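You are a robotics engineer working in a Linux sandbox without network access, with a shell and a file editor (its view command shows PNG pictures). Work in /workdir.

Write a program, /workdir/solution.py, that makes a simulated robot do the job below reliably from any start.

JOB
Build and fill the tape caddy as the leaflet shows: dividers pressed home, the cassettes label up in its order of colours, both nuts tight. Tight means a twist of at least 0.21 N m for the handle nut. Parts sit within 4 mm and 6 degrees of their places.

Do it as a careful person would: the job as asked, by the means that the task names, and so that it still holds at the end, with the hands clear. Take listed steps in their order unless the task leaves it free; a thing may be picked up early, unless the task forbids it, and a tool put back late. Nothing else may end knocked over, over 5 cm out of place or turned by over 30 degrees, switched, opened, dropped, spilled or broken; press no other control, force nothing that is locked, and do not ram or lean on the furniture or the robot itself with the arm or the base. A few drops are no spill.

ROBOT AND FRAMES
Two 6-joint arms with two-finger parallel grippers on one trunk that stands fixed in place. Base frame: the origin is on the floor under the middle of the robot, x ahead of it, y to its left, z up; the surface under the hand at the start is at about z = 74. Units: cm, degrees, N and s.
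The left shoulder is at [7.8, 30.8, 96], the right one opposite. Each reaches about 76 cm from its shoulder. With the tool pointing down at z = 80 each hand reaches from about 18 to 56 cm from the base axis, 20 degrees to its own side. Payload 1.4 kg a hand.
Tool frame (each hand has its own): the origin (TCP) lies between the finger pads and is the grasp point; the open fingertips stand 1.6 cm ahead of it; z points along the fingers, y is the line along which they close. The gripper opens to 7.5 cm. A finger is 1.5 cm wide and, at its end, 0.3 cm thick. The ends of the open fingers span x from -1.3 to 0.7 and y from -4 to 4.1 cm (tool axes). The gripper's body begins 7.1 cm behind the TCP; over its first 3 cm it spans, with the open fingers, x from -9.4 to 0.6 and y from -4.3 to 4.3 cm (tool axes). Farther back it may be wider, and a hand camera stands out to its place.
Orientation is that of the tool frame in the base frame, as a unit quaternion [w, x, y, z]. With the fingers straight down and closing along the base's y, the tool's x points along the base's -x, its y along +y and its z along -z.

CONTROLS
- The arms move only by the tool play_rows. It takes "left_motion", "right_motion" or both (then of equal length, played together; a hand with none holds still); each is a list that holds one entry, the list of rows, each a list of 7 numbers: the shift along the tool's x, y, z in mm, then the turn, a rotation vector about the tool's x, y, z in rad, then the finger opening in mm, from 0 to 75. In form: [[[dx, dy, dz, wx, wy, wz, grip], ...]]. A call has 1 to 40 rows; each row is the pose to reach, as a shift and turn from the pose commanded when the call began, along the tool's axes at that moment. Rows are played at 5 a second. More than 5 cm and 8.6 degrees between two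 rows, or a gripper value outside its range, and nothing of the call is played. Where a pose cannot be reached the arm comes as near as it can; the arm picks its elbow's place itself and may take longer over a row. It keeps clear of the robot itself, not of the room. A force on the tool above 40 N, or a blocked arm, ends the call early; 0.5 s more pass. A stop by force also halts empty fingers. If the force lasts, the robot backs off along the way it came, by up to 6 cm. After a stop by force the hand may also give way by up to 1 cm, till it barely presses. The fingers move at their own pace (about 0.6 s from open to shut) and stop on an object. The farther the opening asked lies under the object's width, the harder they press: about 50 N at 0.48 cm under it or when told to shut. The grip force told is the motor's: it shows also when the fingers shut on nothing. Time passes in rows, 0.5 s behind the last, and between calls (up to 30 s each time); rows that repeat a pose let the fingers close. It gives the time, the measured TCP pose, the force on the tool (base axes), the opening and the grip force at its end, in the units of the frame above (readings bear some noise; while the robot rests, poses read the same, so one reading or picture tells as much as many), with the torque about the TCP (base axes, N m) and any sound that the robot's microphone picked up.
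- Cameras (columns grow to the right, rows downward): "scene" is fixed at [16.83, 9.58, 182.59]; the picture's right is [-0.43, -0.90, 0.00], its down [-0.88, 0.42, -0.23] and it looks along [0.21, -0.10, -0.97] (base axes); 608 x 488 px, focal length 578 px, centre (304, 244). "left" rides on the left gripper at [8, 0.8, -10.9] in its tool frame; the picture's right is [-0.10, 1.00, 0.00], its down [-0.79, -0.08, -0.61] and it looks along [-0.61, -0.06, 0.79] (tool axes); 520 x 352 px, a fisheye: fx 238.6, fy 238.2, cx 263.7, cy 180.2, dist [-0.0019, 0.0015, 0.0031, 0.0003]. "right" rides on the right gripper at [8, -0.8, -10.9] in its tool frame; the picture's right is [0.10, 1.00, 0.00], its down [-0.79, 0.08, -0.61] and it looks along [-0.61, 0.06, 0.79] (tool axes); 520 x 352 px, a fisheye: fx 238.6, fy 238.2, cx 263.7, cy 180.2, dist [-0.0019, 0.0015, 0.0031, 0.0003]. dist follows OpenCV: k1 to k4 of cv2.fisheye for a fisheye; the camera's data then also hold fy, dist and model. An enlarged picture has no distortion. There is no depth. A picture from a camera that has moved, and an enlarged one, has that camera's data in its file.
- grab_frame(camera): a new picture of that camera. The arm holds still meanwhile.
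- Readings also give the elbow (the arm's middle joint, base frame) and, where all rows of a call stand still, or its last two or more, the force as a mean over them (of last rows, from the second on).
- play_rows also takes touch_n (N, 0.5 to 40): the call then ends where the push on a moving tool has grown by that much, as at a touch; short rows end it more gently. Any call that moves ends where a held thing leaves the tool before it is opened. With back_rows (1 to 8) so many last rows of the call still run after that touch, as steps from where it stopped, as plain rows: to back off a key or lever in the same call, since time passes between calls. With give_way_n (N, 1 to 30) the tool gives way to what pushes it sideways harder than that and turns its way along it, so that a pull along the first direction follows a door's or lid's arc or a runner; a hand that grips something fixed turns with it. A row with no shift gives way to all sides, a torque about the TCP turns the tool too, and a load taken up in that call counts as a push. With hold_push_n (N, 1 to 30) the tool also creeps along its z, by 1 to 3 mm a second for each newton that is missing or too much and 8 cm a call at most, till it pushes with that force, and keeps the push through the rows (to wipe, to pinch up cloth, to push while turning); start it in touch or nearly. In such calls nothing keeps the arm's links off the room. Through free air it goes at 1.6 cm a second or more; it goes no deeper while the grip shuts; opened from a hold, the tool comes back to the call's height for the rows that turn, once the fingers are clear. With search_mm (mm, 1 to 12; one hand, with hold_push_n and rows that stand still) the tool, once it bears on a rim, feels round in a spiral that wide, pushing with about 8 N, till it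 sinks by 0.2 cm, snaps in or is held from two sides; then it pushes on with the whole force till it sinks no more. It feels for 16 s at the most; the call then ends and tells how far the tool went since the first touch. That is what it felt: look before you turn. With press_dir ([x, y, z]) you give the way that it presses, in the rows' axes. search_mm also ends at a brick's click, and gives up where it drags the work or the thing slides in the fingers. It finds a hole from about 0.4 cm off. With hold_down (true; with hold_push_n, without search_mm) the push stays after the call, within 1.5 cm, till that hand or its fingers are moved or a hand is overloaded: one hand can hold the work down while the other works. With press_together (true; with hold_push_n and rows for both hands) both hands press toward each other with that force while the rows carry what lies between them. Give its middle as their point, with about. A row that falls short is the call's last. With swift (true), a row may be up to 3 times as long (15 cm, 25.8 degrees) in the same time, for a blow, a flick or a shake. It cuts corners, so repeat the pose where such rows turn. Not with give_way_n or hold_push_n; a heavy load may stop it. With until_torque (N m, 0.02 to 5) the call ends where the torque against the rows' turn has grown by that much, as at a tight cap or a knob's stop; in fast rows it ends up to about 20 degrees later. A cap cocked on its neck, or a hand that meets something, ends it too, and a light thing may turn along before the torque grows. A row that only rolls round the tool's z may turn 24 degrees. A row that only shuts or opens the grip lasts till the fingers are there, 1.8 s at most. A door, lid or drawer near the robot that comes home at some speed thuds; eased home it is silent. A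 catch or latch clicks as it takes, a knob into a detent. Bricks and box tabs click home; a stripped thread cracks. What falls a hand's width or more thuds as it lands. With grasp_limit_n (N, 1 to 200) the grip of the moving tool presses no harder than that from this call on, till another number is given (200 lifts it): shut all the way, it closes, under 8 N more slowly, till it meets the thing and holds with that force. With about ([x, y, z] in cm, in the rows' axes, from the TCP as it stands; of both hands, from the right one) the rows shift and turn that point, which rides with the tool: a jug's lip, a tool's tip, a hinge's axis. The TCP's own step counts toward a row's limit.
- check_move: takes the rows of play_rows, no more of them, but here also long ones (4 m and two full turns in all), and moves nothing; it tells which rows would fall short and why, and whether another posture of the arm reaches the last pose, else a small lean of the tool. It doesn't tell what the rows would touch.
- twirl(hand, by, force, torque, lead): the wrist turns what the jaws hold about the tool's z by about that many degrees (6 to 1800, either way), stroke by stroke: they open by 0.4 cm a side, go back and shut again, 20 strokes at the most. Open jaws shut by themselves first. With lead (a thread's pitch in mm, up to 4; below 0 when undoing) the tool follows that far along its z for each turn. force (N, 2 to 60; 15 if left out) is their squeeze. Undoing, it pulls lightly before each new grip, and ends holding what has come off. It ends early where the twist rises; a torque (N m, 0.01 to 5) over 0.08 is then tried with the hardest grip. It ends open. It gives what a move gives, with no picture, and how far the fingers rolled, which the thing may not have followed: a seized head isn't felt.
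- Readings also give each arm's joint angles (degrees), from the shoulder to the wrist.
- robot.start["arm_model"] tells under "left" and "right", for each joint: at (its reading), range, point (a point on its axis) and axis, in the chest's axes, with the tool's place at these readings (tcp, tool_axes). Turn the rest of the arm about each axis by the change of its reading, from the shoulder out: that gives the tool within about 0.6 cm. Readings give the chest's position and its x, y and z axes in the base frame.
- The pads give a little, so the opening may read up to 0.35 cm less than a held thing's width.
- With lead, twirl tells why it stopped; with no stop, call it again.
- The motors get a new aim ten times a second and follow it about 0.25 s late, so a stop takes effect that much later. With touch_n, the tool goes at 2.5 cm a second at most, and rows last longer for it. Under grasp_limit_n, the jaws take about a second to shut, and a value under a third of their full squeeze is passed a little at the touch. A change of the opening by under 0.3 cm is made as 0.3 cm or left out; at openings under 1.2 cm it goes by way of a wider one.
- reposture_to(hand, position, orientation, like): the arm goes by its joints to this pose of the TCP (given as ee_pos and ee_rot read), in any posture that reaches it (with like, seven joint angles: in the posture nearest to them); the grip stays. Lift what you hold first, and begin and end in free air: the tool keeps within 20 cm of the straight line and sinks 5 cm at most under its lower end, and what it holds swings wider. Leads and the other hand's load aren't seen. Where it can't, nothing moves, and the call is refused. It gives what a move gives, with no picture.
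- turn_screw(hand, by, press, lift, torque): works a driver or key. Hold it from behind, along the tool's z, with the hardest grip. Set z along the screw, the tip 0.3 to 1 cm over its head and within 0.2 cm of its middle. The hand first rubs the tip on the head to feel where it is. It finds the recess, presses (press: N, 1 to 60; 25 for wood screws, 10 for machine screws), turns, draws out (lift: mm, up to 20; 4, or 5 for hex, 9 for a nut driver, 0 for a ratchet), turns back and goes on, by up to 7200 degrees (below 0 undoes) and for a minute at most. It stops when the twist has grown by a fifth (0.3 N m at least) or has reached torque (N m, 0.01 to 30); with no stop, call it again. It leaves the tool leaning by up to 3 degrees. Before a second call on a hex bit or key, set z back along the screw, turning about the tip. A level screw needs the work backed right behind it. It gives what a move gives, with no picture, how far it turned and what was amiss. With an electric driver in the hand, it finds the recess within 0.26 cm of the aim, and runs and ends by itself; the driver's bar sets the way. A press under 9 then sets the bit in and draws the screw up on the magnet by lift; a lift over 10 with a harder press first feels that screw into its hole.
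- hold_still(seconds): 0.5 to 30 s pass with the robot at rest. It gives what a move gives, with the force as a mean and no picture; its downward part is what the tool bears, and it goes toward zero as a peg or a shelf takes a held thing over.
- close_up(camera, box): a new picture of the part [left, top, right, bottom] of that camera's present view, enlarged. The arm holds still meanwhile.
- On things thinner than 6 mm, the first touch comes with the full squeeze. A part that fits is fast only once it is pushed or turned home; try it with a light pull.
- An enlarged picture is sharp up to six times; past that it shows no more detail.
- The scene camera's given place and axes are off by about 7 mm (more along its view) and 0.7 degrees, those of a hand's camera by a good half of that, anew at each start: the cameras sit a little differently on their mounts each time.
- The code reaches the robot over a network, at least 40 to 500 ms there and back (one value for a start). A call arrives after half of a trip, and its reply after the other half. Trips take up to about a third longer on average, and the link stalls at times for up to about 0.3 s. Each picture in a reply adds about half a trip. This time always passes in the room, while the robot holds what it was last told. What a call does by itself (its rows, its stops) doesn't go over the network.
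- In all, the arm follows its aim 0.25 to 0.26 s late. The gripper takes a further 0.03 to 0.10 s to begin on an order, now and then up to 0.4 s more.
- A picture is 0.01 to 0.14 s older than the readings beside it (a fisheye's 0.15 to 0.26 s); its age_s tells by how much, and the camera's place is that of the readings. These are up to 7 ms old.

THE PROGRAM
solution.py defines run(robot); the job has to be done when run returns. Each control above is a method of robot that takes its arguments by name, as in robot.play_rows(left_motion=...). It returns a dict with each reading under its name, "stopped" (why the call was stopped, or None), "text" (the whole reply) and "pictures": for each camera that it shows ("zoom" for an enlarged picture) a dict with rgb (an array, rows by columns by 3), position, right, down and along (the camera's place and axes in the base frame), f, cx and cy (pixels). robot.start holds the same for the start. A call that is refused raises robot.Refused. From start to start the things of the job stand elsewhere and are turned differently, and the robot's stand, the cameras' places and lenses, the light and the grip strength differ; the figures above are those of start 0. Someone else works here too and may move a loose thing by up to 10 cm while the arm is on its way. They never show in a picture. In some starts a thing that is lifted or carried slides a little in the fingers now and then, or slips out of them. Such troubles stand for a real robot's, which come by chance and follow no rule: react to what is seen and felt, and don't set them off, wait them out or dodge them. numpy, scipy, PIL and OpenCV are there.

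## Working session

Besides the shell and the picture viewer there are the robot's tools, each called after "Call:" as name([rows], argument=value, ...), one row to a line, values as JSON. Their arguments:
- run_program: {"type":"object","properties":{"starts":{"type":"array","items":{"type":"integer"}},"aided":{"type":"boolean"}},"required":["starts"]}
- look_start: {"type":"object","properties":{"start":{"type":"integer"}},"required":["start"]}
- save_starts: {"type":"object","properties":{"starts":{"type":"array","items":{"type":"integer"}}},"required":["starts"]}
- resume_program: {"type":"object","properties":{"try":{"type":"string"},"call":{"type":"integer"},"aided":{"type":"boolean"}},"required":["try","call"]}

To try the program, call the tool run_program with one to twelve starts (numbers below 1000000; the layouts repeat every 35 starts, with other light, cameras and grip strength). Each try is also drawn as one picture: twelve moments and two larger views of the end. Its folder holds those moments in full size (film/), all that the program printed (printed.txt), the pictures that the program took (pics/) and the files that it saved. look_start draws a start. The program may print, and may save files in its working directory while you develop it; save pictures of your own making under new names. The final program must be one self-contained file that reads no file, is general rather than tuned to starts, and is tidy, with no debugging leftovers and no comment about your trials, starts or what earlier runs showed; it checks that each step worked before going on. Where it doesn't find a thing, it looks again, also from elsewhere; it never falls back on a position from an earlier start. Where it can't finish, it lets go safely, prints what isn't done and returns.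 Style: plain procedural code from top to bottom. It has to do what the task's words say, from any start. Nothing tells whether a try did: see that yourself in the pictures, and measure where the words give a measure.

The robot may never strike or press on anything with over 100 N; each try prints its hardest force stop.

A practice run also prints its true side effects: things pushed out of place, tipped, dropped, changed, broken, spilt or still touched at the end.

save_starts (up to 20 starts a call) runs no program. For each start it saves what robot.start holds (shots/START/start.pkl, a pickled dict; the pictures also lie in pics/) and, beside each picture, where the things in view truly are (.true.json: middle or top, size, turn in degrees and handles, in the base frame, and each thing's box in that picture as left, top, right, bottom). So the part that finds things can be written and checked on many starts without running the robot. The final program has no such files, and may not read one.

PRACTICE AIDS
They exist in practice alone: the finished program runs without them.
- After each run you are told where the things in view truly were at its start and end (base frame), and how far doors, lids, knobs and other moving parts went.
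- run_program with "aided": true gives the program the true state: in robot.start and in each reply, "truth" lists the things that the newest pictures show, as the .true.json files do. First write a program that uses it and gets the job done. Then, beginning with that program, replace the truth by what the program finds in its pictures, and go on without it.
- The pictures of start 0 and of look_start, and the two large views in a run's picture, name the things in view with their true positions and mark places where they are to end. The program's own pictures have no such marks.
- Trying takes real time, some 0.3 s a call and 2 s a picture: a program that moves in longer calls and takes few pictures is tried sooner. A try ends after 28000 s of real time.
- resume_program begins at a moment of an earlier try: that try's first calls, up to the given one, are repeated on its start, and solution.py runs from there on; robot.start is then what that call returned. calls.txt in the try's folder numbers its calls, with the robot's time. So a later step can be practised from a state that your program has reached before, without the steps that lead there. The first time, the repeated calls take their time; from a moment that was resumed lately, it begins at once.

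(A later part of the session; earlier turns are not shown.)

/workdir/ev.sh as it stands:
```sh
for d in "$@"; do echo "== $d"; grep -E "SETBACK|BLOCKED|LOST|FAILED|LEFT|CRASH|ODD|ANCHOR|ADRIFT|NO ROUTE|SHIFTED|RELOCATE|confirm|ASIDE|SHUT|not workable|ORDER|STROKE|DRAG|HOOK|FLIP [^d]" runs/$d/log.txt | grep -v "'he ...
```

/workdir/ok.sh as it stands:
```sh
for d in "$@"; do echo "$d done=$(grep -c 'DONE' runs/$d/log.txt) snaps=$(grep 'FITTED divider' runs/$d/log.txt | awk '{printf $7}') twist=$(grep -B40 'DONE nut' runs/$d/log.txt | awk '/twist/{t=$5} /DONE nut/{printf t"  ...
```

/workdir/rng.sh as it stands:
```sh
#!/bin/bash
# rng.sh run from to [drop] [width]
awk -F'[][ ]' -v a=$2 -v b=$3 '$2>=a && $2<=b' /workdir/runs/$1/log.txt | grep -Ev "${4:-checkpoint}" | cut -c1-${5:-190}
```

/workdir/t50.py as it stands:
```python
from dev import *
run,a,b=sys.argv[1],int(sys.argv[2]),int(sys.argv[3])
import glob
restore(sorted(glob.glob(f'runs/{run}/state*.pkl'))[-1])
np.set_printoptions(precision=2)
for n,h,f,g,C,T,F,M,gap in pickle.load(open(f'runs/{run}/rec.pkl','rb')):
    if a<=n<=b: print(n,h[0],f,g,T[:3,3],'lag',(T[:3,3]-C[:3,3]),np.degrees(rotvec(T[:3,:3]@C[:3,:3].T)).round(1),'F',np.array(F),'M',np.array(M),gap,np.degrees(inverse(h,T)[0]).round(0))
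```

Call:
run_program(starts=[114,115,120,121,122,123,124,140,141,142,143,144])

```text
start 114: the program ran to its end; ended at 3087 s after 1854 calls; force stops 0; side effects: none; picture: runs/042_start114/film.png
truly, at the start (base frame, cm): caddy base middle [46.5, -0.1, 81.7], turned -91.0 degrees; caddy upright middle [30.5, -48.9, 79.2], turned -82.0 degrees; caddy upright middle [49.2, -22.8, 79.2], turned -122.0 degrees; caddy handle middle [30.7, -0.1, 74.8], turned -103.0 degrees; head cleaner bottle middle [26.7, -20.4, 77.7], turned -81.0 degrees; green cassette middle [41.0, 28.5, 78.0], turned -105.0 degrees; red cassette middle [43.6, 38.0, 78.0], turned -105.0 degrees; blue cassette middle [39.3, 22.1, 78.0], turned -105.0 degrees; yellow cassette middle [41.9, 31.6, 78.0], turned -105.0 degrees; purple cassette middle [44.5, 41.2, 78.0], turned -105.0 degrees; orange cassette middle [40.1, 25.3, 78.0], turned -105.0 degrees; black cassette middle [42.7, 34.8, 78.0], turned -105.0 degrees; tape divider middle [34.4, -24.3, 74.7], turned -97.0 degrees; tape divider middle [31.6, -32.1, 74.7], turned -67.0 degrees; tape divider middle [41.5, -28.1, 74.7], turned 7.0 degrees; tape divider middle [61.3, -20.2, 74.7], turned 112.0 degrees
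truly, at the end (base frame, cm): caddy base middle [46.5, -0.2, 81.7], turned -91.0 degrees; caddy upright middle [46.4, -9.8, 81.2], turned -91.0 degrees; caddy upright middle [46.8, 14.3, 81.2], turned -91.0 degrees; caddy handle middle [46.5, 2.2, 87.3], turned -91.0 degrees; head cleaner bottle middle [46.1, -13.8, 78.4], turned 132.0 degrees; green cassette middle [46.9, 12.2, 79.4], turned -91.0 degrees; red cassette middle [46.8, 8.9, 79.4], turned -91.0 degrees; blue cassette middle [46.6, 5.6, 79.4], turned -91.0 degrees; yellow cassette middle [46.5, 2.2, 79.4], turned -91.0 degrees; purple cassette middle [46.5, -1.2, 79.4], turned -91.0 degrees; orange cassette middle [46.4, -4.6, 79.4], turned -91.0 degrees; black cassette middle [46.4, -7.9, 79.4], turned -91.0 degrees; tape divider middle [46.6, 7.3, 77.9], turned -91.0 degrees; tape divider middle [46.5, -2.8, 77.9], turned -91.0 degrees; tape divider middle [46.7, 10.6, 77.9], turned -91.0 degrees; tape divider middle [46.4, -6.1, 77.9], turned 89.0 degrees

start 115: the program ran to its end; ended at 2583 s after 1765 calls; force stops 0; side effects: none; picture: runs/042_start115/film.png
truly, at the start (base frame, cm): caddy base middle [54.7, 4.9, 81.7], turned -75.0 degrees; caddy upright middle [45.2, -38.8, 79.2], turned 152.0 degrees; caddy upright middle [29.5, -46.9, 79.2], turned 18.0 degrees; caddy handle middle [32.5, 5.1, 74.8], turned 116.0 degrees; head cleaner bottle middle [48.0, -28.0, 77.7], turned 167.0 degrees; green cassette middle [34.6, 28.3, 78.0], turned -93.0 degrees; red cassette middle [35.2, 38.2, 78.0], turned -93.0 degrees; blue cassette middle [34.2, 21.7, 78.0], turned -93.0 degrees; yellow cassette middle [34.8, 31.6, 78.0], turned -93.0 degrees; purple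 cassette middle [35.4, 41.4, 78.0], turned -93.0 degrees; orange cassette middle [34.4, 25.0, 78.0], turned -93.0 degrees; black cassette middle [35.0, 34.9, 78.0], turned -93.0 degrees; tape divider middle [45.8, -48.5, 74.7], turned 54.0 degrees; tape divider middle [50.2, -21.0, 74.7], turned 120.0 degrees; tape divider middle [26.4, -18.3, 74.7], turned -9.0 degrees; tape divider middle [40.8, -19.9, 74.7], turned -147.0 degrees
truly, at the end (base frame, cm): caddy base middle [54.4, 4.7, 81.7], turned -77.0 degrees; caddy upright middle [51.2, 18.9, 81.2], turned 103.0 degrees; caddy upright middle [56.6, -4.7, 81.2], turned 103.0 degrees; caddy handle middle [53.9, 7.0, 87.3], turned 103.0 degrees; head cleaner bottle middle [57.4, -8.7, 78.4], turned -27.0 degrees; green cassette middle [51.5, 16.7, 79.4], turned -77.0 degrees; red cassette middle [52.2, 13.6, 79.4], turned -77.0 degrees; blue cassette middle [53.2, 10.2, 79.4], turned -77.0 degrees; yellow cassette middle [53.8, 7.0, 79.4], turned -77.0 degrees; purple cassette middle [54.6, 3.9, 79.4], turned -77.0 degrees; orange cassette middle [55.2, 0.5, 79.4], turned -77.0 degrees; black cassette middle [56.1, -2.7, 79.4], turned 103.0 degrees; tape divider middle [55.7, -1.1, 77.9], turned -77.0 degrees; tape divider middle [53.5, 8.7, 77.9], turned -77.0 degrees; tape divider middle [55.0, 2.2, 77.9], turned 103.0 degrees; tape divider middle [54.2, 5.4, 77.9], turned 103.0 degrees

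start 120: the program ran to its end; ended at 2285 s after 1662 calls; force stops 0; side effects: none; picture: runs/042_start120/film.png
truly, at the start (base frame, cm): caddy base middle [48.7, -0.4, 81.7], turned -86.0 degrees; caddy upright middle [47.3, -41.1, 79.2], turned -173.0 degrees; caddy upright middle [45.6, -28.8, 79.2], turned 28.0 degrees; caddy handle middle [33.5, 2.3, 74.8], turned -90.0 degrees; head cleaner bottle middle [31.1, -35.0, 77.7], turned 20.0 degrees; green cassette middle [40.1, 29.0, 78.0], turned -107.0 degrees; red cassette middle [42.9, 38.5, 78.0], turned -107.0 degrees; blue cassette middle [38.2, 22.7, 78.0], turned -107.0 degrees; yellow cassette middle [41.0, 32.2, 78.0], turned -107.0 degrees; purple cassette middle [43.9, 41.7, 78.0], turned -107.0 degrees; orange cassette middle [39.2, 25.9, 78.0], turned -107.0 degrees; black cassette middle [42.0, 35.3, 78.0], turned -107.0 degrees; tape divider middle [61.9, -22.7, 74.7], turned 53.0 degrees; tape divider middle [53.0, -23.7, 74.7], turned -36.0 degrees; tape divider middle [39.4, -36.8, 74.7], turned 21.0 degrees; tape divider middle [35.6, -46.5, 74.7], turned -23.0 degrees
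truly, at the end (base frame, cm): caddy base middle [48.6, -0.5, 81.7], turned -86.0 degrees; caddy upright middle [49.2, -10.0, 81.2], turned -86.0 degrees; caddy upright middle [47.7, 13.9, 81.2], turned 94.0 degrees; caddy handle middle [48.5, 1.8, 87.3], turned -86.0 degrees; head cleaner bottle middle [49.4, -14.0, 78.4], turned 59.0 degrees; green cassette middle [47.9, 12.0, 79.4], turned -86.0 degrees; red cassette middle [48.0, 8.6, 79.4], turned -86.0 degrees; blue cassette middle [48.1, 5.3, 79.4], turned -86.0 degrees; yellow cassette middle [48.4, 1.9, 79.4], turned -86.0 degrees; purple cassette middle [48.7, -1.4, 79.4], turned -86.0 degrees; orange cassette middle [48.9, -4.8, 79.4], turned -86.0 degrees; black cassette middle [49.1, -8.1, 79.4], turned -86.0 degrees; tape divider middle [48.1, 6.9, 77.9], turned -86.0 degrees; tape divider middle [48.3, 3.6, 77.9], turned -87.0 degrees; tape divider middle [48.5, 0.2, 77.9], turned 94.0 degrees; tape divider middle [48.9, -6.4, 77.9], turned 93.0 degrees

start 121: the program ran to its end; ended at 2338 s after 1750 calls; force stops 0; side effects: none; picture: runs/042_start121/film.png
truly, at the start (base frame, cm): caddy base middle [50.0, -1.0, 81.7], turned -90.0 degrees; caddy upright middle [37.4, -22.9, 79.2], turned -87.0 degrees; caddy upright middle [69.2, -21.8, 79.2], turned 179.0 degrees; caddy handle middle [37.7, -6.7, 74.8], turned -93.0 degrees; head cleaner bottle middle [63.2, 1.0, 77.7], turned -155.0 degrees; green cassette middle [44.3, 26.1, 78.0], turned -90.0 degrees; red cassette middle [44.4, 36.0, 78.0], turned -90.0 degrees; blue cassette middle [44.3, 19.5, 78.0], turned -90.0 degrees; yellow cassette middle [44.4, 29.4, 78.0], turned -90.0 degrees; purple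 cassette middle [44.4, 39.3, 78.0], turned -90.0 degrees; orange cassette middle [44.3, 22.8, 78.0], turned -90.0 degrees; black cassette middle [44.4, 32.7, 78.0], turned -90.0 degrees; tape divider middle [65.5, -40.1, 74.7], turned 116.0 degrees; tape divider middle [50.3, -27.0, 74.7], turned 10.0 degrees; tape divider middle [35.1, -34.4, 74.7], turned 140.0 degrees; tape divider middle [59.6, -23.6, 74.7], turned 167.0 degrees
truly, at the end (base frame, cm): caddy base middle [49.8, -1.0, 81.7], turned -90.0 degrees; caddy upright middle [49.8, -10.7, 81.2], turned -90.0 degrees; caddy upright middle [49.8, 13.5, 81.2], turned -90.0 degrees; caddy handle middle [49.9, 1.5, 87.3], turned -90.0 degrees; head cleaner bottle middle [49.8, -14.7, 78.4], turned 71.0 degrees; green cassette middle [49.8, 11.4, 79.4], turned -92.0 degrees; red cassette middle [49.7, 8.2, 79.4], turned -90.0 degrees; blue cassette middle [49.8, 4.8, 79.4], turned -90.0 degrees; yellow cassette middle [49.8, 1.4, 79.4], turned -90.0 degrees; purple cassette middle [49.9, -1.9, 79.4], turned -90.0 degrees; orange cassette middle [49.7, -5.4, 79.4], turned -90.0 degrees; black cassette middle [49.7, -8.6, 79.4], turned -90.0 degrees; tape divider middle [49.8, -7.0, 77.9], turned -90.0 degrees; handle nut middle [49.8, 13.4, 88.8], turned 163.0 degrees; handle nut middle [49.8, -10.6, 88.8], turned -148.0 degrees; tape holder middle [44.3, 29.4, 75.2], turned -90.0 degrees

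start 122: the program ran to its end; ended at 2562 s after 1654 calls; force stops 1, the hardest at 40 N; side effects: none; picture: runs/042_start122/film.png
truly, at the start (base frame, cm): caddy base middle [50.0, -1.0, 81.7], turned -90.0 degrees; caddy upright middle [57.2, -43.4, 79.2], turned 32.0 degrees; caddy upright middle [42.0, -28.4, 79.2], turned -72.0 degrees; caddy handle middle [35.7, -6.8, 74.8], turned 103.0 degrees; head cleaner bottle middle [65.2, -2.2, 77.7], turned 165.0 degrees; green cassette middle [39.9, 31.9, 78.0], turned -82.0 degrees; red cassette middle [38.6, 41.7, 78.0], turned -82.0 degrees; blue cassette middle [40.8, 25.3, 78.0], turned -82.0 degrees; yellow cassette middle [39.5, 35.2, 78.0], turned -82.0 degrees; purple cassette middle [38.2, 45.0, 78.0], turned -82.0 degrees; orange cassette middle [40.4, 28.6, 78.0], turned -82.0 degrees; black cassette middle [39.1, 38.4, 78.0], turned -82.0 degrees; tape divider middle [58.9, -32.8, 74.7], turned 9.0 degrees; tape divider middle [46.1, -46.5, 74.7], turned 178.0 degrees; tape divider middle [35.9, -35.7, 74.7], turned 146.0 degrees; tape divider middle [49.8, -30.8, 74.7], turned 100.0 degrees
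truly, at the end (base frame, cm): caddy base middle [50.0, -1.0, 81.7], turned -90.0 degrees; caddy upright middle [50.0, -10.6, 81.2], turned 90.0 degrees; caddy upright middle [50.1, 13.5, 81.2], turned -90.0 degrees; caddy handle middle [50.1, 1.3, 87.3], turned 90.0 degrees; head cleaner bottle middle [50.1, -14.6, 78.4], turned -157.0 degrees; green cassette middle [50.0, 11.4, 79.4], turned -90.0 degrees; red cassette middle [49.9, 8.1, 79.4], turned -90.0 degrees; blue cassette middle [50.0, 4.8, 79.4], turned -90.0 degrees; yellow cassette middle [49.9, 1.4, 79.4], turned -90.0 degrees; purple cassette middle [49.9, -2.0, 79.4], turned -90.0 degrees; orange cassette middle [49.9, -5.3, 79.4], turned -90.0 degrees; black cassette middle [49.9, -8.7, 79.4], turned -90.0 degrees; tape divider middle [50.0, -0.3, 77.9], turned -90.0 degrees; tape divider middle [50.0, -7.0, 77.9], turned -90.0 degrees; tape divider middle [50.0, -3.6, 77.9], turned -90.0 degrees; tape divider middle [50.0, 3.1, 77.9], turned -90.0 degrees

start 123: the program ran to its end; ended at 2241 s after 1676 calls; force stops 0; side effects: none; picture: runs/042_start123/film.png
truly, at the start (base frame, cm): caddy base middle [50.0, 9.0, 81.7], turned -90.0 degrees; caddy upright middle [52.9, -23.8, 79.2], turned 118.0 degrees; caddy upright middle [40.0, -42.1, 79.2], turned -111.0 degrees; caddy handle middle [39.3, 0.8, 74.8], turned 93.0 degrees; head cleaner bottle middle [55.0, -18.5, 77.7], turned 94.0 degrees; green cassette middle [43.9, 40.6, 78.0], turned -75.0 degrees; red cassette middle [41.3, 50.1, 78.0], turned -75.0 degrees; blue cassette middle [45.6, 34.2, 78.0], turned -75.0 degrees; yellow cassette middle [43.0, 43.8, 78.0], turned -75.0 degrees; purple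 cassette middle [40.4, 53.3, 78.0], turned -75.0 degrees; orange cassette middle [44.8, 37.4, 78.0], turned -75.0 degrees; black cassette middle [42.2, 47.0, 78.0], turned -75.0 degrees; tape divider middle [34.7, -31.7, 74.7], turned 175.0 degrees; tape divider middle [32.2, -5.5, 74.7], turned -74.0 degrees; tape divider middle [44.7, -25.8, 74.7], turned 73.0 degrees; tape divider middle [34.4, -20.3, 74.7], turned -47.0 degrees
truly, at the end (base frame, cm): caddy base middle [50.0, 9.0, 81.7], turned -90.0 degrees; caddy upright middle [50.1, 23.5, 81.2], turned -90.0 degrees; caddy upright middle [50.0, -0.7, 81.2], turned -90.0 degrees; caddy handle middle [50.0, 11.5, 87.3], turned -90.0 degrees; head cleaner bottle middle [49.8, -4.6, 78.4], turned 105.0 degrees; green cassette middle [50.1, 21.5, 79.4], turned -90.0 degrees; red cassette middle [50.1, 18.1, 79.4], turned -90.0 degrees; blue cassette middle [50.1, 14.7, 79.4], turned -90.0 degrees; yellow cassette middle [49.9, 11.4, 79.4], turned -90.0 degrees; purple cassette middle [50.0, 8.0, 79.4], turned -90.0 degrees; orange cassette middle [49.9, 4.8, 79.4], turned -90.0 degrees; black cassette middle [49.9, 1.5, 79.4], turned -90.0 degrees; tape divider middle [50.0, 3.0, 77.9], turned 90.0 degrees; handle nut middle [50.0, -0.6, 88.8], turned 57.0 degrees; handle nut middle [50.1, 23.4, 88.8], turned -54.0 degrees; tape holder middle [43.0, 43.8, 75.2], turned -75.0 degrees

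start 124: the program ran to its end; ended at 2228 s after 1539 calls; force stops 0; side effects: none; picture: runs/042_start124/film.png
truly, at the start (base frame, cm): caddy base middle [49.4, -1.5, 81.7], turned -92.0 degrees; caddy upright middle [63.4, -22.0, 79.2], turned -37.0 degrees; caddy upright middle [54.4, -38.0, 79.2], turned -177.0 degrees; caddy handle middle [35.9, -7.2, 74.8], turned -92.0 degrees; head cleaner bottle middle [67.0, -7.8, 77.7], turned 147.0 degrees; green cassette middle [42.7, 27.1, 78.0], turned -88.0 degrees; red cassette middle [42.2, 37.0, 78.0], turned -88.0 degrees; blue cassette middle [42.9, 20.5, 78.0], turned -88.0 degrees; yellow cassette middle [42.5, 30.4, 78.0], turned -88.0 degrees; purple cassette middle [42.1, 40.3, 78.0], turned -88.0 degrees; orange cassette middle [42.8, 23.8, 78.0], turned -88.0 degrees; black cassette middle [42.4, 33.7, 78.0], turned -88.0 degrees; tape divider middle [37.7, -34.0, 74.7], turned 108.0 degrees; tape divider middle [40.3, -24.8, 75.9], turned -85.0 degrees; tape divider middle [37.3, -53.7, 74.7], turned -153.0 degrees; tape divider middle [48.4, -41.5, 74.7], turned -169.0 degrees
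truly, at the end (base frame, cm): caddy base middle [49.3, -1.5, 81.7], turned -92.0 degrees; caddy upright middle [49.8, 13.0, 81.2], turned -92.0 degrees; caddy upright middle [49.1, -11.1, 81.2], turned -91.0 degrees; caddy handle middle [49.4, 0.9, 87.3], turned -92.0 degrees; head cleaner bottle middle [48.8, -15.1, 78.4], turned -163.0 degrees; green cassette middle [49.7, 10.8, 79.4], turned -92.0 degrees; red cassette middle [49.5, 7.7, 79.4], turned -91.0 degrees; blue cassette middle [49.5, 4.2, 79.4], turned -92.0 degrees; yellow cassette middle [49.3, 0.8, 79.4], turned -92.0 degrees; purple cassette middle [49.3, -2.4, 79.4], turned -91.0 degrees; orange cassette middle [49.1, -5.7, 79.4], turned -92.0 degrees; black cassette middle [49.1, -9.0, 79.4], turned -92.0 degrees; tape divider middle [49.4, 2.6, 77.9], turned -92.0 degrees; tape divider middle [49.5, 5.9, 77.9], turned -92.0 degrees; tape divider middle [49.1, -7.5, 77.9], turned -92.0 degrees; tape divider middle [49.3, -0.8, 77.9], turned 89.0 degrees

start 140: the program ran to its end; ended at 2412 s after 1745 calls; force stops 0; side effects: none; picture: runs/042_start140/film.png
truly, at the start (base frame, cm): caddy base middle [45.0, -1.0, 81.7], turned -90.0 degrees; caddy upright middle [44.5, -25.1, 79.2], turned -116.0 degrees; caddy upright middle [44.5, -33.1, 79.2], turned -112.0 degrees; caddy handle middle [32.9, -5.9, 74.8], turned 80.0 degrees; head cleaner bottle middle [31.7, -24.2, 77.7], turned -170.0 degrees; green cassette middle [36.6, 28.6, 78.0], turned -83.0 degrees; red cassette middle [35.3, 38.4, 78.0], turned -83.0 degrees; blue cassette middle [37.4, 22.0, 78.0], turned -83.0 degrees; yellow cassette middle [36.1, 31.8, 78.0], turned -83.0 degrees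; purple cassette middle [34.9, 41.6, 78.0], turned -83.0 degrees; orange cassette middle [37.0, 25.3, 78.0], turned -83.0 degrees; black cassette middle [35.7, 35.1, 78.0], turned -83.0 degrees; tape divider middle [38.0, -24.4, 74.7], turned 0.0 degrees; tape divider middle [54.5, -38.0, 74.7], turned 166.0 degrees; tape divider middle [31.2, -31.5, 74.7], turned -102.0 degrees; tape divider middle [57.1, 4.8, 74.7], turned 44.0 degrees
truly, at the end (base frame, cm): caddy base middle [44.9, -0.6, 81.7], turned -90.0 degrees; caddy upright middle [45.0, 13.8, 81.2], turned -89.0 degrees; caddy upright middle [44.8, -10.3, 81.2], turned -90.0 degrees; caddy handle middle [44.9, 1.9, 87.3], turned 90.0 degrees; head cleaner bottle middle [44.8, -14.2, 78.4], turned 96.0 degrees; green cassette middle [45.0, 12.0, 79.4], turned -89.0 degrees; red cassette middle [44.9, 8.5, 79.4], turned -90.0 degrees; blue cassette middle [45.0, 5.1, 79.4], turned -90.0 degrees; yellow cassette middle [44.9, 1.9, 79.4], turned -90.0 degrees; purple cassette middle [45.0, -1.6, 79.4], turned -90.0 degrees; orange cassette middle [44.9, -4.9, 79.4], turned -90.0 degrees; black cassette middle [44.8, -8.2, 79.4], turned -90.0 degrees; tape divider middle [44.9, 3.4, 77.9], turned -90.0 degrees; tape divider middle [44.9, -3.3, 77.9], turned -90.0 degrees; tape divider middle [44.9, 0.1, 77.9], turned -90.0 degrees; tape divider middle [44.9, 10.1, 77.9], turned -91.0 degrees

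start 141: the program ran to its end; ended at 2974 s after 2148 calls; force stops 0; side effects: none; picture: runs/042_start141/film.png
truly, at the start (base frame, cm): caddy base middle [57.0, -5.8, 81.7], turned -87.0 degrees; caddy upright middle [38.0, -28.2, 79.2], turned 154.0 degrees; caddy upright middle [59.1, -29.6, 79.2], turned 69.0 degrees; caddy handle middle [40.8, -9.4, 74.8], turned 77.0 degrees; head cleaner bottle middle [53.0, -42.7, 77.7], turned 93.0 degrees; green cassette middle [43.8, 23.8, 78.0], turned -86.0 degrees; red cassette middle [43.1, 33.7, 78.0], turned -86.0 degrees; blue cassette middle [44.3, 17.2, 78.0], turned -86.0 degrees; yellow cassette middle [43.6, 27.1, 78.0], turned -86.0 degrees; purple cassette middle [42.9, 37.0, 78.0], turned -86.0 degrees; orange cassette middle [44.1, 20.5, 78.0], turned -86.0 degrees; black cassette middle [43.4, 30.4, 78.0], turned -86.0 degrees; tape divider middle [38.7, -49.0, 74.7], turned 63.0 degrees; tape divider middle [59.6, -38.5, 74.7], turned 9.0 degrees; tape divider middle [39.0, -40.5, 74.7], turned -103.0 degrees; tape divider middle [50.5, -28.1, 74.7], turned 96.0 degrees
truly, at the end (base frame, cm): caddy base middle [56.5, -5.9, 81.7], turned -90.0 degrees; caddy upright middle [56.4, 8.5, 81.2], turned 90.0 degrees; caddy upright middle [56.5, -15.6, 81.2], turned 91.0 degrees; caddy handle middle [56.5, -3.5, 87.3], turned 90.0 degrees; head cleaner bottle middle [56.5, -19.6, 78.4], turned -96.0 degrees; green cassette middle [56.5, 6.6, 79.4], turned -89.0 degrees; red cassette middle [56.5, 3.3, 79.4], turned -89.0 degrees; blue cassette middle [56.5, -0.3, 79.4], turned -90.0 degrees; yellow cassette middle [56.5, -3.4, 79.4], turned -90.0 degrees; purple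 cassette middle [56.6, -6.9, 79.4], turned -90.0 degrees; orange cassette middle [56.6, -10.2, 79.4], turned -89.0 degrees; black cassette middle [56.6, -13.7, 79.4], turned -89.0 degrees; tape divider middle [56.5, -5.2, 77.9], turned -90.0 degrees; tape divider middle [56.4, 1.5, 77.9], turned -90.0 degrees; tape divider middle [56.4, -1.8, 77.9], turned -90.0 degrees; tape divider middle [56.4, 4.9, 77.9], turned -91.0 degrees

start 142: the program ran to its end; ended at 2874 s after 2049 calls; force stops 0; side effects: none; picture: runs/042_start142/film.png
truly, at the start (base frame, cm): caddy base middle [63.5, 17.1, 81.7], turned -87.0 degrees; caddy upright middle [47.7, -34.0, 79.2], turned 90.0 degrees; caddy upright middle [60.7, -21.9, 79.2], turned -44.0 degrees; caddy handle middle [40.6, 6.6, 74.8], turned -91.0 degrees; head cleaner bottle middle [47.3, 7.0, 77.7], turned 116.0 degrees; green cassette middle [42.1, 34.8, 78.0], turned -93.0 degrees; red cassette middle [42.5, 44.7, 78.0], turned -93.0 degrees; blue cassette middle [41.8, 28.2, 78.0], turned -93.0 degrees; yellow cassette middle [42.2, 38.1, 78.0], turned -93.0 degrees; purple cassette middle [42.7, 48.0, 78.0], turned -93.0 degrees; orange cassette middle [41.9, 31.5, 78.0], turned -93.0 degrees; black cassette middle [42.4, 41.4, 78.0], turned -93.0 degrees; tape divider middle [51.2, -9.7, 74.7], turned 41.0 degrees; tape divider middle [53.5, -22.2, 74.7], turned 171.0 degrees; tape divider middle [73.4, -19.2, 74.7], turned 111.0 degrees; tape divider middle [37.1, -13.3, 74.7], turned 17.0 degrees
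truly, at the end (base frame, cm): caddy base middle [55.1, 11.6, 81.7], turned -95.0 degrees; caddy upright middle [54.2, 2.0, 81.2], turned 84.0 degrees; caddy upright middle [56.4, 26.0, 81.2], turned 85.0 degrees; caddy handle middle [55.2, 14.0, 87.3], turned -95.0 degrees; head cleaner bottle middle [53.8, -1.9, 78.4], turned 139.0 degrees; green cassette middle [56.4, 24.0, 79.4], turned -96.0 degrees; red cassette middle [55.9, 20.7, 79.4], turned -95.0 degrees; blue cassette middle [55.6, 17.4, 79.4], turned -95.0 degrees; yellow cassette middle [55.2, 13.9, 79.4], turned -96.0 degrees; purple cassette middle [55.1, 10.7, 79.4], turned -95.0 degrees; orange cassette middle [54.7, 7.4, 79.4], turned -95.0 degrees; black cassette middle [54.5, 4.0, 79.4], turned -95.0 degrees; tape divider middle [54.5, 5.7, 77.9], turned 85.0 degrees; tape divider middle [54.8, 9.0, 77.9], turned -95.0 degrees; tape divider middle [55.2, 12.3, 77.9], turned -95.0 degrees; handle nut middle [56.5, 26.0, 88.8], turned -9.0 degrees

start 143: the program ran to its end; ended at 2449 s after 1700 calls; force stops 0; side effects: none; picture: runs/042_start143/film.png
truly, at the start (base frame, cm): caddy base middle [50.0, -1.0, 81.7], turned -90.0 degrees; caddy upright middle [40.1, -27.3, 79.2], turned 140.0 degrees; caddy upright middle [43.6, -52.3, 79.2], turned -58.0 degrees; caddy handle middle [35.1, 0.1, 74.8], turned 71.0 degrees; head cleaner bottle middle [46.2, -30.3, 77.7], turned 162.0 degrees; green cassette middle [40.5, 28.1, 78.0], turned -113.0 degrees; red cassette middle [44.4, 37.2, 78.0], turned -113.0 degrees; blue cassette middle [37.9, 22.1, 78.0], turned -113.0 degrees; yellow cassette middle [41.8, 31.2, 78.0], turned -113.0 degrees; purple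 cassette middle [45.7, 40.3, 78.0], turned -113.0 degrees; orange cassette middle [39.2, 25.1, 78.0], turned -113.0 degrees; black cassette middle [43.1, 34.2, 78.0], turned -113.0 degrees; tape divider middle [35.8, -19.0, 74.7], turned 74.0 degrees; tape divider middle [56.4, -27.3, 74.7], turned -132.0 degrees; tape divider middle [44.1, -38.0, 74.7], turned -79.0 degrees; tape divider middle [65.1, -25.4, 74.7], turned -16.0 degrees
truly, at the end (base frame, cm): caddy base middle [50.1, -0.9, 81.7], turned -90.0 degrees; caddy upright middle [50.2, 13.6, 81.2], turned 89.0 degrees; caddy upright middle [50.0, -10.6, 81.2], turned -90.0 degrees; caddy handle middle [50.1, 1.4, 87.3], turned -90.0 degrees; head cleaner bottle middle [49.9, -14.5, 78.4], turned 7.0 degrees; green cassette middle [50.2, 11.5, 79.4], turned -90.0 degrees; red cassette middle [50.0, 8.2, 79.4], turned -90.0 degrees; blue cassette middle [50.1, 4.9, 79.4], turned -90.0 degrees; yellow cassette middle [50.1, 1.6, 79.4], turned -90.0 degrees; purple cassette middle [50.0, -1.9, 79.4], turned -90.0 degrees; orange cassette middle [50.0, -5.2, 79.4], turned -90.0 degrees; black cassette middle [50.0, -8.6, 79.4], turned -90.0 degrees; tape divider middle [50.1, -3.5, 77.9], turned 90.0 degrees; tape divider middle [50.0, -6.9, 77.9], turned -90.0 degrees; handle nut middle [50.0, -10.5, 88.8], turned -123.0 degrees; handle nut middle [50.2, 13.5, 88.8], turned -150.0 degrees

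start 144: the program ran to its end; ended at 2648 s after 1804 calls; force stops 0; side effects: none; picture: runs/042_start144/film.png
truly, at the start (base frame, cm): caddy base middle [54.7, -0.2, 81.7], turned -59.0 degrees; caddy upright middle [57.1, -50.0, 79.2], turned 145.0 degrees; caddy upright middle [57.0, -40.8, 79.2], turned -91.0 degrees; caddy handle middle [37.5, -1.0, 74.8], turned -90.0 degrees; head cleaner bottle middle [67.3, -29.1, 77.7], turned -156.0 degrees; green cassette middle [39.4, 28.6, 78.0], turned -85.0 degrees; red cassette middle [38.6, 38.5, 78.0], turned -85.0 degrees; blue cassette middle [40.0, 22.1, 78.0], turned -85.0 degrees; yellow cassette middle [39.2, 31.9, 78.0], turned -85.0 degrees; purple cassette middle [38.4, 41.8, 78.0], turned -85.0 degrees; orange cassette middle [39.7, 25.4, 78.0], turned -85.0 degrees; black cassette middle [38.9, 35.2, 78.0], turned -85.0 degrees; tape divider middle [36.1, -38.5, 74.7], turned 66.0 degrees; tape divider middle [32.3, -5.3, 74.7], turned -21.0 degrees; tape divider middle [40.9, -30.2, 74.7], turned 35.0 degrees; tape divider middle [48.0, -39.9, 74.7], turned -101.0 degrees
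truly, at the end (base frame, cm): caddy base middle [54.7, -0.2, 81.7], turned -59.0 degrees; caddy upright middle [59.6, -8.5, 81.2], turned 121.0 degrees; caddy upright middle [47.3, 12.2, 81.2], turned -60.0 degrees; caddy handle middle [53.5, 1.8, 87.3], turned -59.0 degrees; head cleaner bottle middle [61.8, -12.0, 78.4], turned -37.0 degrees; green cassette middle [48.3, 10.6, 79.4], turned 120.0 degrees; red cassette middle [50.0, 7.7, 79.4], turned -59.0 degrees; blue cassette middle [51.9, 4.8, 79.4], turned -59.0 degrees; yellow cassette middle [53.5, 1.8, 79.4], turned -59.0 degrees; purple cassette middle [55.3, -1.0, 79.4], turned -59.0 degrees; orange cassette middle [57.0, -3.9, 79.4], turned -60.0 degrees; black cassette middle [58.7, -6.8, 79.4], turned -59.0 degrees; tape divider middle [54.3, 0.4, 77.9], turned 121.0 degrees; tape divider middle [49.2, 9.1, 77.9], turned 120.0 degrees; tape divider middle [50.9, 6.2, 77.9], turned -59.0 degrees; tape divider middle [57.7, -5.3, 77.9], turned 121.0 degrees
```

```bash
cd /workdir; ./ok.sh $(ls runs | grep ^042); ./ev.sh $(ls runs | grep ^042) | grep -Ev "HOOK|SHUT|STROKE|ORDER ok|DRAG|confirm|ASIDE PLAN|RELOCATE" | cut -c1-150 | head -150
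```

```text
042_start114 done=19 snaps=111111 twist=0.369 0.462  
042_start115 done=19 snaps=111111 twist=0.391 0.368  
042_start120 done=19 snaps=111111 twist=0.369 0.381  
042_start121 done=19 snaps=111111 twist=0.367 0.371  
042_start122 done=19 snaps=111111 twist=0.452 0.36  
042_start123 done=19 snaps=111111 twist=0.442 0.366  
042_start124 done=19 snaps=111111 twist=0.37 0.382  
042_start140 done=19 snaps=111111 twist=0.38 0.378  
042_start141 done=19 snaps=111111 twist=0.383 0.408  
042_start142 done=19 snaps=111111 twist=0.384 0.382  
042_start143 done=19 snaps=111111 twist=0.371 0.428  
042_start144 done=19 snaps=111111 twist=0.371 0.399  
== 042_start114
[92 182s 26] play_rows ODD {'stopped': 'stopped in row 12 (left hand): the held thing left the tool', 'heard': 'thud'}
[94 184s 26] NO ROUTE left
[94 184s 26] LOST divider 4
[94 184s 26] SETBACK fit
[170 312s 36] BLOCKED divider 4 1.15
[307 546s 50] play_rows ODD {'stopped': 'stopped in row 4 (right hand): the held thing left the tool', 'heard': 'thud'}
[309 548s 50] NO ROUTE right
[309 548s 50] LOST divider 2
[309 548s 50] SETBACK fit
[360 644s 59] play_rows ODD {'stopped': 'stopped in row 22 (right hand): the held thing left the tool', 'heard': 'thud'}
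[362 646s 59] NO ROUTE right
[362 646s 59] LOST divider 2
[470 824s 72] FAILED divider 3
[672 1151s 91] LOST divider 3
[672 1151s 91] SETBACK pick
== 042_start115
[761 1119s 82] ASIDE [-0.07 -0.34]
[761 1119s 82] BLOCKED green 0.767
[1045 1461s 103] BLOCKED orange 3.85
[1177 1632s 113] BLOCKED black 0.299
== 042_start120
[281 393s 41] BLOCKED divider 2 1.14
[1150 1468s 112] BLOCKED nut 1 0.466
[1170 1484s 113] BLOCKED nut 1 0.5
[1184 1498s 113] BLOCKED nut 1 0.516
[1197 1511s 114] BLOCKED nut 1 0.452
[1376 1824s 119] play_rows ODD {'stopped': 'stopped in row 19 (left hand): the held thing left the tool'}
[1381 1835s 119] play_rows ODD {'left hand out of reach, approached as far as the arm can': 'row 29 (row 29: joint 6 at its end (1 is at the shoulder)
== 042_start121
[277 420s 39] BLOCKED divider 2 1.24
[298 440s 41] BLOCKED divider 2 1.18
[310 455s 41] BLOCKED divider 2 1.08
[373 541s 46] play_rows ODD {'stopped': 'stopped in row 9 (right hand): the held thing left the tool', 'heard': 'thud'}
[375 542s 46] NO ROUTE right
[375 542s 46] LOST divider 6
[375 542s 46] SETBACK fit
[540 751s 59] BLOCKED divider 3 1.43
[605 822s 63] BLOCKED upright 2 13.5
[1052 1346s 97] BLOCKED orange 4
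[1275 1608s 114] BLOCKED nut 1 0.539
== 042_start122
[309 517s 44] BLOCKED divider 4 1.22
[346 568s 48] play_rows ODD {'stopped': 'stopped in row 1 (right hand): the force on the tool passed its limit at 40 N (the readings are from after th
[1175 1722s 111] BLOCKED nut 2 0.506
[1624 2518s 127] BLOCKED bottle 1.27
== 042_start123
[126 180s 26] NO ROUTE left
[447 613s 55] BLOCKED divider 4 1.24
[895 1160s 85] BLOCKED yellow 3.83
== 042_start124
[111 166s 23] BLOCKED divider 5 1.2
[816 1120s 77] BLOCKED yellow 0.667
[876 1199s 83] BLOCKED purple 3.9
== 042_start140
[400 585s 53] BLOCKED divider 3 1.03
[657 927s 71] ASIDE [0.27 1.18]
[672 951s 72] BLOCKED upright 2 12.9
[937 1255s 91] BLOCKED yellow 3.87
[966 1282s 92] BLOCKED yellow 0.73
[1279 1649s 118] LOST nut 1
[1279 1649s 118] SETBACK pick
== 042_start141
[94 151s 28] LOST nut 1
[478 714s 66] ANCHOR right [0.1  0.38 1.52] [-0.2 -5.2  9.8]
[500 735s 68] BLOCKED divider 2 1.47
[506 736s 69] SHIFTED base
[508 739s 69] SETBACK fit
[769 1110s 101] BLOCKED divider 1 1.12
[790 1130s 102] BLOCKED divider 1 1.13
[1085 1498s 121] ASIDE [-0.02 -0.36]
[1085 1498s 121] BLOCKED blue 0.754
[1455 1941s 147] BLOCKED nut 2 0.478
[1794 2433s 157] BLOCKED nut 1 0.381
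[1816 2455s 158] ASIDE [ 0.59 -0.36]
[1816 2455s 158] BLOCKED nut 1 0.348
[1832 2474s 159] BLOCKED nut 1 0.347
[1846 2492s 159] BLOCKED nut 1 0.355
[1890 2548s 162] SHIFTED base
[1893 2550s 163] SHIFTED base
== 042_start142
[443 685s 113] FAILED divider 2
[661 980s 131] LOST divider 2
[1022 1473s 163] BLOCKED red 3.95
[1037 1488s 165] BLOCKED red 3.84
[1043 1493s 165] BLOCKED red 3.76
[1053 1502s 165] BLOCKED red 3.79
[1240 1720s 180] BLOCKED purple 3.76
[1796 2474s 208] BLOCKED nut 1 0.483
== 042_start143
[56 112s 17] LOST nut 1
[329 516s 47] BLOCKED divider 3 1.26
[491 733s 62] BLOCKED divider 1 1.14
[735 1056s 78] ASIDE [-0.19 -0.42]
[735 1056s 78] BLOCKED green 3.9
[970 1337s 96] BLOCKED purple 3.9
== 042_start144
[117 182s 22] BLOCKED divider 6 1.18
[903 1274s 88] BLOCKED purple 3.9
[995 1390s 101] BLOCKED orange 0.26
[1097 1525s 110] BLOCKED black 0.283
[1413 2040s 132] play_rows ODD {'stopped': 'stopped in row 13 (right hand): the held thing left the tool', 'heard': 'thud'}
[1415 2041s 132] NO ROUTE right
[1415 2041s 132] LOST nut 1
[1415 2041s 132] SETBACK fit
```

```bash
cd /workdir && ./rng.sh 042_start122 305 356 "track|holes" 150 | cut -c1-260 | head -50; echo; ./rng.sh 042_start140 640 690 "track|holes" 150 | head -30; python t50.py 042_start140 648 673 | cut -c1-130
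```

```text
[305 510s 44] push 5 -0.112 [-1.3  0.3 12.5] None
[306 512s 44] push 7.5 -0.0407 [-1.5 -1.1 13.2] None
[307 513s 44] push 10 -0.104 [-4.   0.1 19.2] None
[309 517s 44] BLOCKED divider 4 1.22
[313 518s 44] sighted right doubt 0.035 [-0.21 -0.02  1.41 -0.62  0.67 -0.08]
[315 518s 44] sighted scene doubt 0.035 [-0.22 -0.02  1.41 -0.66  0.63 -0.04]
[318 525s 45] sighted left doubt 0.022 [-0.22 -0.06  1.38 -0.62  0.69 -0.03]
[324 533s 45] settled 6 0.0841 [ 0.2 -0.4  0.6]
[325 535s 45] sink -0.128 [-1.6 -1.   1.6] [ 0.96  0.42 11.96  0.17 -0.08 -0.02]
[326 536s 45] sink -0.0776 [ 0.  -0.3  0.4] [ 0.17  1.24  9.7   0.27  0.02 -0.07]
[327 537s 45] sink -0.00924 [-0.4  0.6  0.5] [ 0.04  0.82  7.66  0.27  0.02 -0.07]
[328 538s 45] sink -0.101 [-0.2 -0.2 -0.2] [ 0.21  0.64  4.05 -0.09 -0.08 -0.02]
[329 539s 45] sink -0.0792 [-0.2 -1.   0.7] [-0.04  0.65  1.3   0.01 -0.08 -0.02]
[330 541s 45] sink 0.0715 [-3.5 -1.5  4.1] [-0.08  0.18 -0.15 -0.09  0.06  0.05]
[331 544s 45] play_rows ODD {'heard': 'snap'}
[331 544s 45] push 8 -0.0118 [-3.3 -2.1 14.1] snap
[334 549s 45] FITTED divider 4 1 [ 0.    0.03 -0.14 -0.02  0.01  0.  ]
[334 549s 45] DONE divider 4
[334 549s 45] checkpoint 
[335 549s 47] COST 6.76
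[335 549s 47] PLAN divider 3 0 [('right', 6.0, [34.5, -48.0, 74.7]), ('right', 6.0, [37.5, 9.0, 75.9]), ('left', 1.4, [50.0, 2.9, 77.9])]
[341 562s 48] settled 1 0.0509 [-0.7 -0.5  0.8]
[345 566s 48] settled 0 0.0654 [ 1.1 -0.2  1.4]
[346 568s 48] play_rows ODD {'stopped': 'stopped in row 1 (right hand): the force on the tool passed its limit at 40 N (the readings are from after th
[348 570s 48] gripped divider 3 6 6
[355 582s 49] settled 0 0.188 [-0.4  1.1  0.1]
[356 583s 49] put 0.534 0.0548 [-0.3  0.1  1. ]

[641 909s 71] sighted left doubt 0.067 [-0.24  0.47 14.46  1.09 -0.23 -0.31]
[642 911s 71] settled 1 0.0182 [-0.8 -0.8 -1. ]
[645 912s 71] sighted left doubt 0.064 [ 0.09  0.03 14.31 -0.3   0.29  0.24]
[647 912s 71] sighted scene doubt 0.061 [ 0.09  0.03 14.31 -0.29  0.29  0.24]
[650 917s 71] sighted right doubt 0.031 [ 0.1   0.01 14.29  0.52  0.24  0.23]
[651 919s 71] settled 1 0.0476 [-0.9  1.1 -0.3]
[652 920s 71] sink -0.22 [-0.6  0.2 -0.3] [  0.87  -0.37 135.52   0.13  -0.02  -0.15]
[653 921s 71] sink -0.16 [-0.3 -0.1 -0.1] [  0.33  -0.72 133.38   0.03  -0.06   0.02]
[654 922s 71] sink 0.0508 [-3.3  0.9  4.1] [  0.99  -0.74 132.91  -0.38  -0.16   0.09]
[655 924s 71] push 5 -3.91e-05 [-3.1 -0.6  8.9] None
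[656 926s 71] push 7.5 1.94 [ 2.  -1.6  0.1] None
[657 927s 71] ASIDE [0.27 1.18]
[672 951s 72] BLOCKED upright 2 12.9
[677 953s 72] sighted left doubt 0.057 [-1.12 -0.43 14.73 -0.64  2.1  -0.74]
[679 953s 72] sighted scene doubt 0.055 [-1.12 -0.43 14.72 -0.62  2.09 -0.72]
[682 958s 72] sighted right doubt 0.028 [-1.13 -0.41 14.75 -0.13  2.13 -0.79]
[686 963s 72] settled 4 0.0355 [ 0.4 -0.2 -0.2]
[687 964s 72] sink -0.265 [-2.   1.1 -1.7] [ -0.71  -1.08 135.74  -0.28  -0.09   0.03]
[688 965s 72] sink -0.185 [-0.3  0.5  0.6] [  0.45  -0.13 133.6   -0.03  -0.32  -0.1 ]
[689 966s 73] sink -0.0955 [-0.2  0.3  0.4] [  0.38   0.15 131.7   -0.03  -0.26  -0.  ]
[690 967s 73] sink -0.186 [-1.1 -0.1  0.6] [  0.29   0.1  127.84   0.22  -0.21   0.09]
648 r go watch [ 49.15   1.31 102.94] lag [ 0.04 -0.12 -0.29] [-0.6 -0.2 -0.1] F [-0.56  0.19 -0.32] M [-0.06 -0.05  0.01] 7.44 [1
651 l nudge settle [42.78 13.83 96.59] lag [-0.33  0.02 -0.27] [-0.1  1.  -0. ] F [-0.9  1.1 -0.3] M [-0.01  0.06  0.  ] 1.92 [ 32
652 l sink lower [42.84 13.89 96.36] lag [-0.28  0.08 -0.22] [-0.1  0.9 -0.2] F [-0.6  0.2 -0.3] M [-0.02  0.02 -0.01] 1.92 [ 32. 
653 l sink lower [42.87 13.82 96.14] lag [-0.22  0.05 -0.16] [-0.1  0.9 -0.1] F [-0.3 -0.1 -0.1] M [0.   0.03 0.01] 1.92 [ 33.  -3
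654 l sink lower [42.86 13.87 96.07] lag [-0.18  0.11  0.05] [ 0.1  0.5 -0. ] F [-3.3  0.9  4.1] M [0.01 0.21 0.01] 1.92 [ 33.  -4
655 l push bear_down [42.76 13.91 95.91] lag [ 1.24 -0.52  1.7 ] [-2.  -4.8  0.7] F [-3.1 -0.6  8.9] M [ 0.02  0.04 -0.02] 1.92 [ 
656 l push bear_down [41.69 14.07 94.42] lag [ 0.88 -0.67  1.1 ] [-2.5 -3.2  0.3] F [ 2.  -1.6  0.1] M [-0.05 -0.2  -0.03] 1.92 [ 
657 l relax bear_down [41.69 14.05 94.38] lag [ 0.   -0.02 -0.04] [-0.4 -0.1  0. ] F [ 2.3 -1.  -0.6] M [-0.03 -0.01 -0.02] 1.92 [
658 l sink unthread [41.77 13.9  94.79] lag [-0.46 -0.03 -0.51] [ 0.1  1.3 -0.4] F [-0.1  0.6 -1.6] M [-0.07  0.08  0.  ] 1.92 [ 3
659 l sink unthread [41.93 14.02 95.24] lag [-0.78  0.15 -0.96] [ 0.8  2.8 -0.7] F [-2.3  0.2 -0.6] M [-0.01  0.19  0.03] 1.92 [ 3
660 l sink unthread [42.33 13.97 94.42] lag [-0.84  0.24 -0.79] [ 1.   2.8 -0.6] F [-3.6  0.2  1.2] M [0.01 0.21 0.04] 1.92 [ 33. 
661 l sink unthread [42.42 13.97 94.96] lag [-0.93  0.33 -1.16] [ 1.3  3.1 -0.7] F [-2.  -0.2 -1.4] M [ 0.    0.17 -0.02] 1.92 [ 3
662 l sink unthread [42.66 14.01 94.25] lag [-0.91  0.5  -0.88] [ 1.6  2.7 -0.4] F [-2.6  0.1  1. ] M [0.03 0.23 0.01] 1.92 [ 33. 
663 l sink unthread [42.72 13.83 94.88] lag [-0.86  0.42 -1.15] [ 1.8  2.6 -0.3] F [-2.8  0.4 -2.3] M [0.03 0.12 0.02] 1.92 [ 33. 
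664 l sink unthread [42.84 13.98 94.16] lag [-0.8   0.64 -0.88] [ 2.2  2.7 -0.1] F [-3.9  0.4  1.3] M [0.1  0.21 0.04] 1.92 [ 33. 
665 l sink unthread [42.76 13.83 94.84] lag [-0.8   0.57 -1.1 ] [ 2.3  2.5 -0.2] F [-1.4  0.8 -2.8] M [0.07 0.09 0.01] 1.92 [ 33. 
666 l sink unthread [42.82 13.83 94.08] lag [-0.78  0.66 -0.86] [2.4 2.4 0.2] F [-3.5  0.9  1. ] M [0.09 0.16 0.  ] 1.92 [ 33.  -1
667 l sink unthread [42.83 13.82 94.81] lag [-0.7   0.65 -1.03] [2.6 2.1 0.3] F [-0.8  1.8 -2.7] M [ 0.1   0.09 -0.01] 1.92 [ 33. 
668 l sink unthread [42.84 13.93 94.07] lag [-0.69  0.85 -0.77] [2.6 2.2 0.4] F [-0.6  0.3  0.4] M [0.09 0.11 0.02] 1.92 [ 32.  -2
669 l sink unthread [42.83 13.8  94.8 ] lag [-0.62  0.77 -0.94] [2.5 1.8 0.4] F [-0.7  1.3 -2.2] M [0.1  0.06 0.01] 1.92 [ 33.  -2
670 l sink unthread [42.82 13.77 94.04] lag [-0.62  0.82 -0.71] [2.6 1.6 0.5] F [-2.6  2.2  1.9] M [0.11 0.15 0.07] 1.92 [ 33.  -1
671 l sink unthread [42.86 13.76 94.81] lag [-0.53  0.78 -0.84] [2.6 1.6 0.6] F [-1.5  1.2 -1.5] M [0.12 0.06 0.03] 1.92 [ 33.  -2
672 l sink unthread [42.84 13.76 95.71] lag [-0.47  0.75 -0.84] [2.5 1.3 0.8] F [-0.7  1.4 -2.1] M [ 0.11  0.07 -0.01] 1.92 [ 33. 
673 l sink pass_gate [43.15 13.15 97.51] lag [-0.14  0.08 -0.24] [0.4 0.5 0. ] F [ 0.4 -0.9 -1.4] M [0.02 0.02 0.01] 1.92 [ 33.  -
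```

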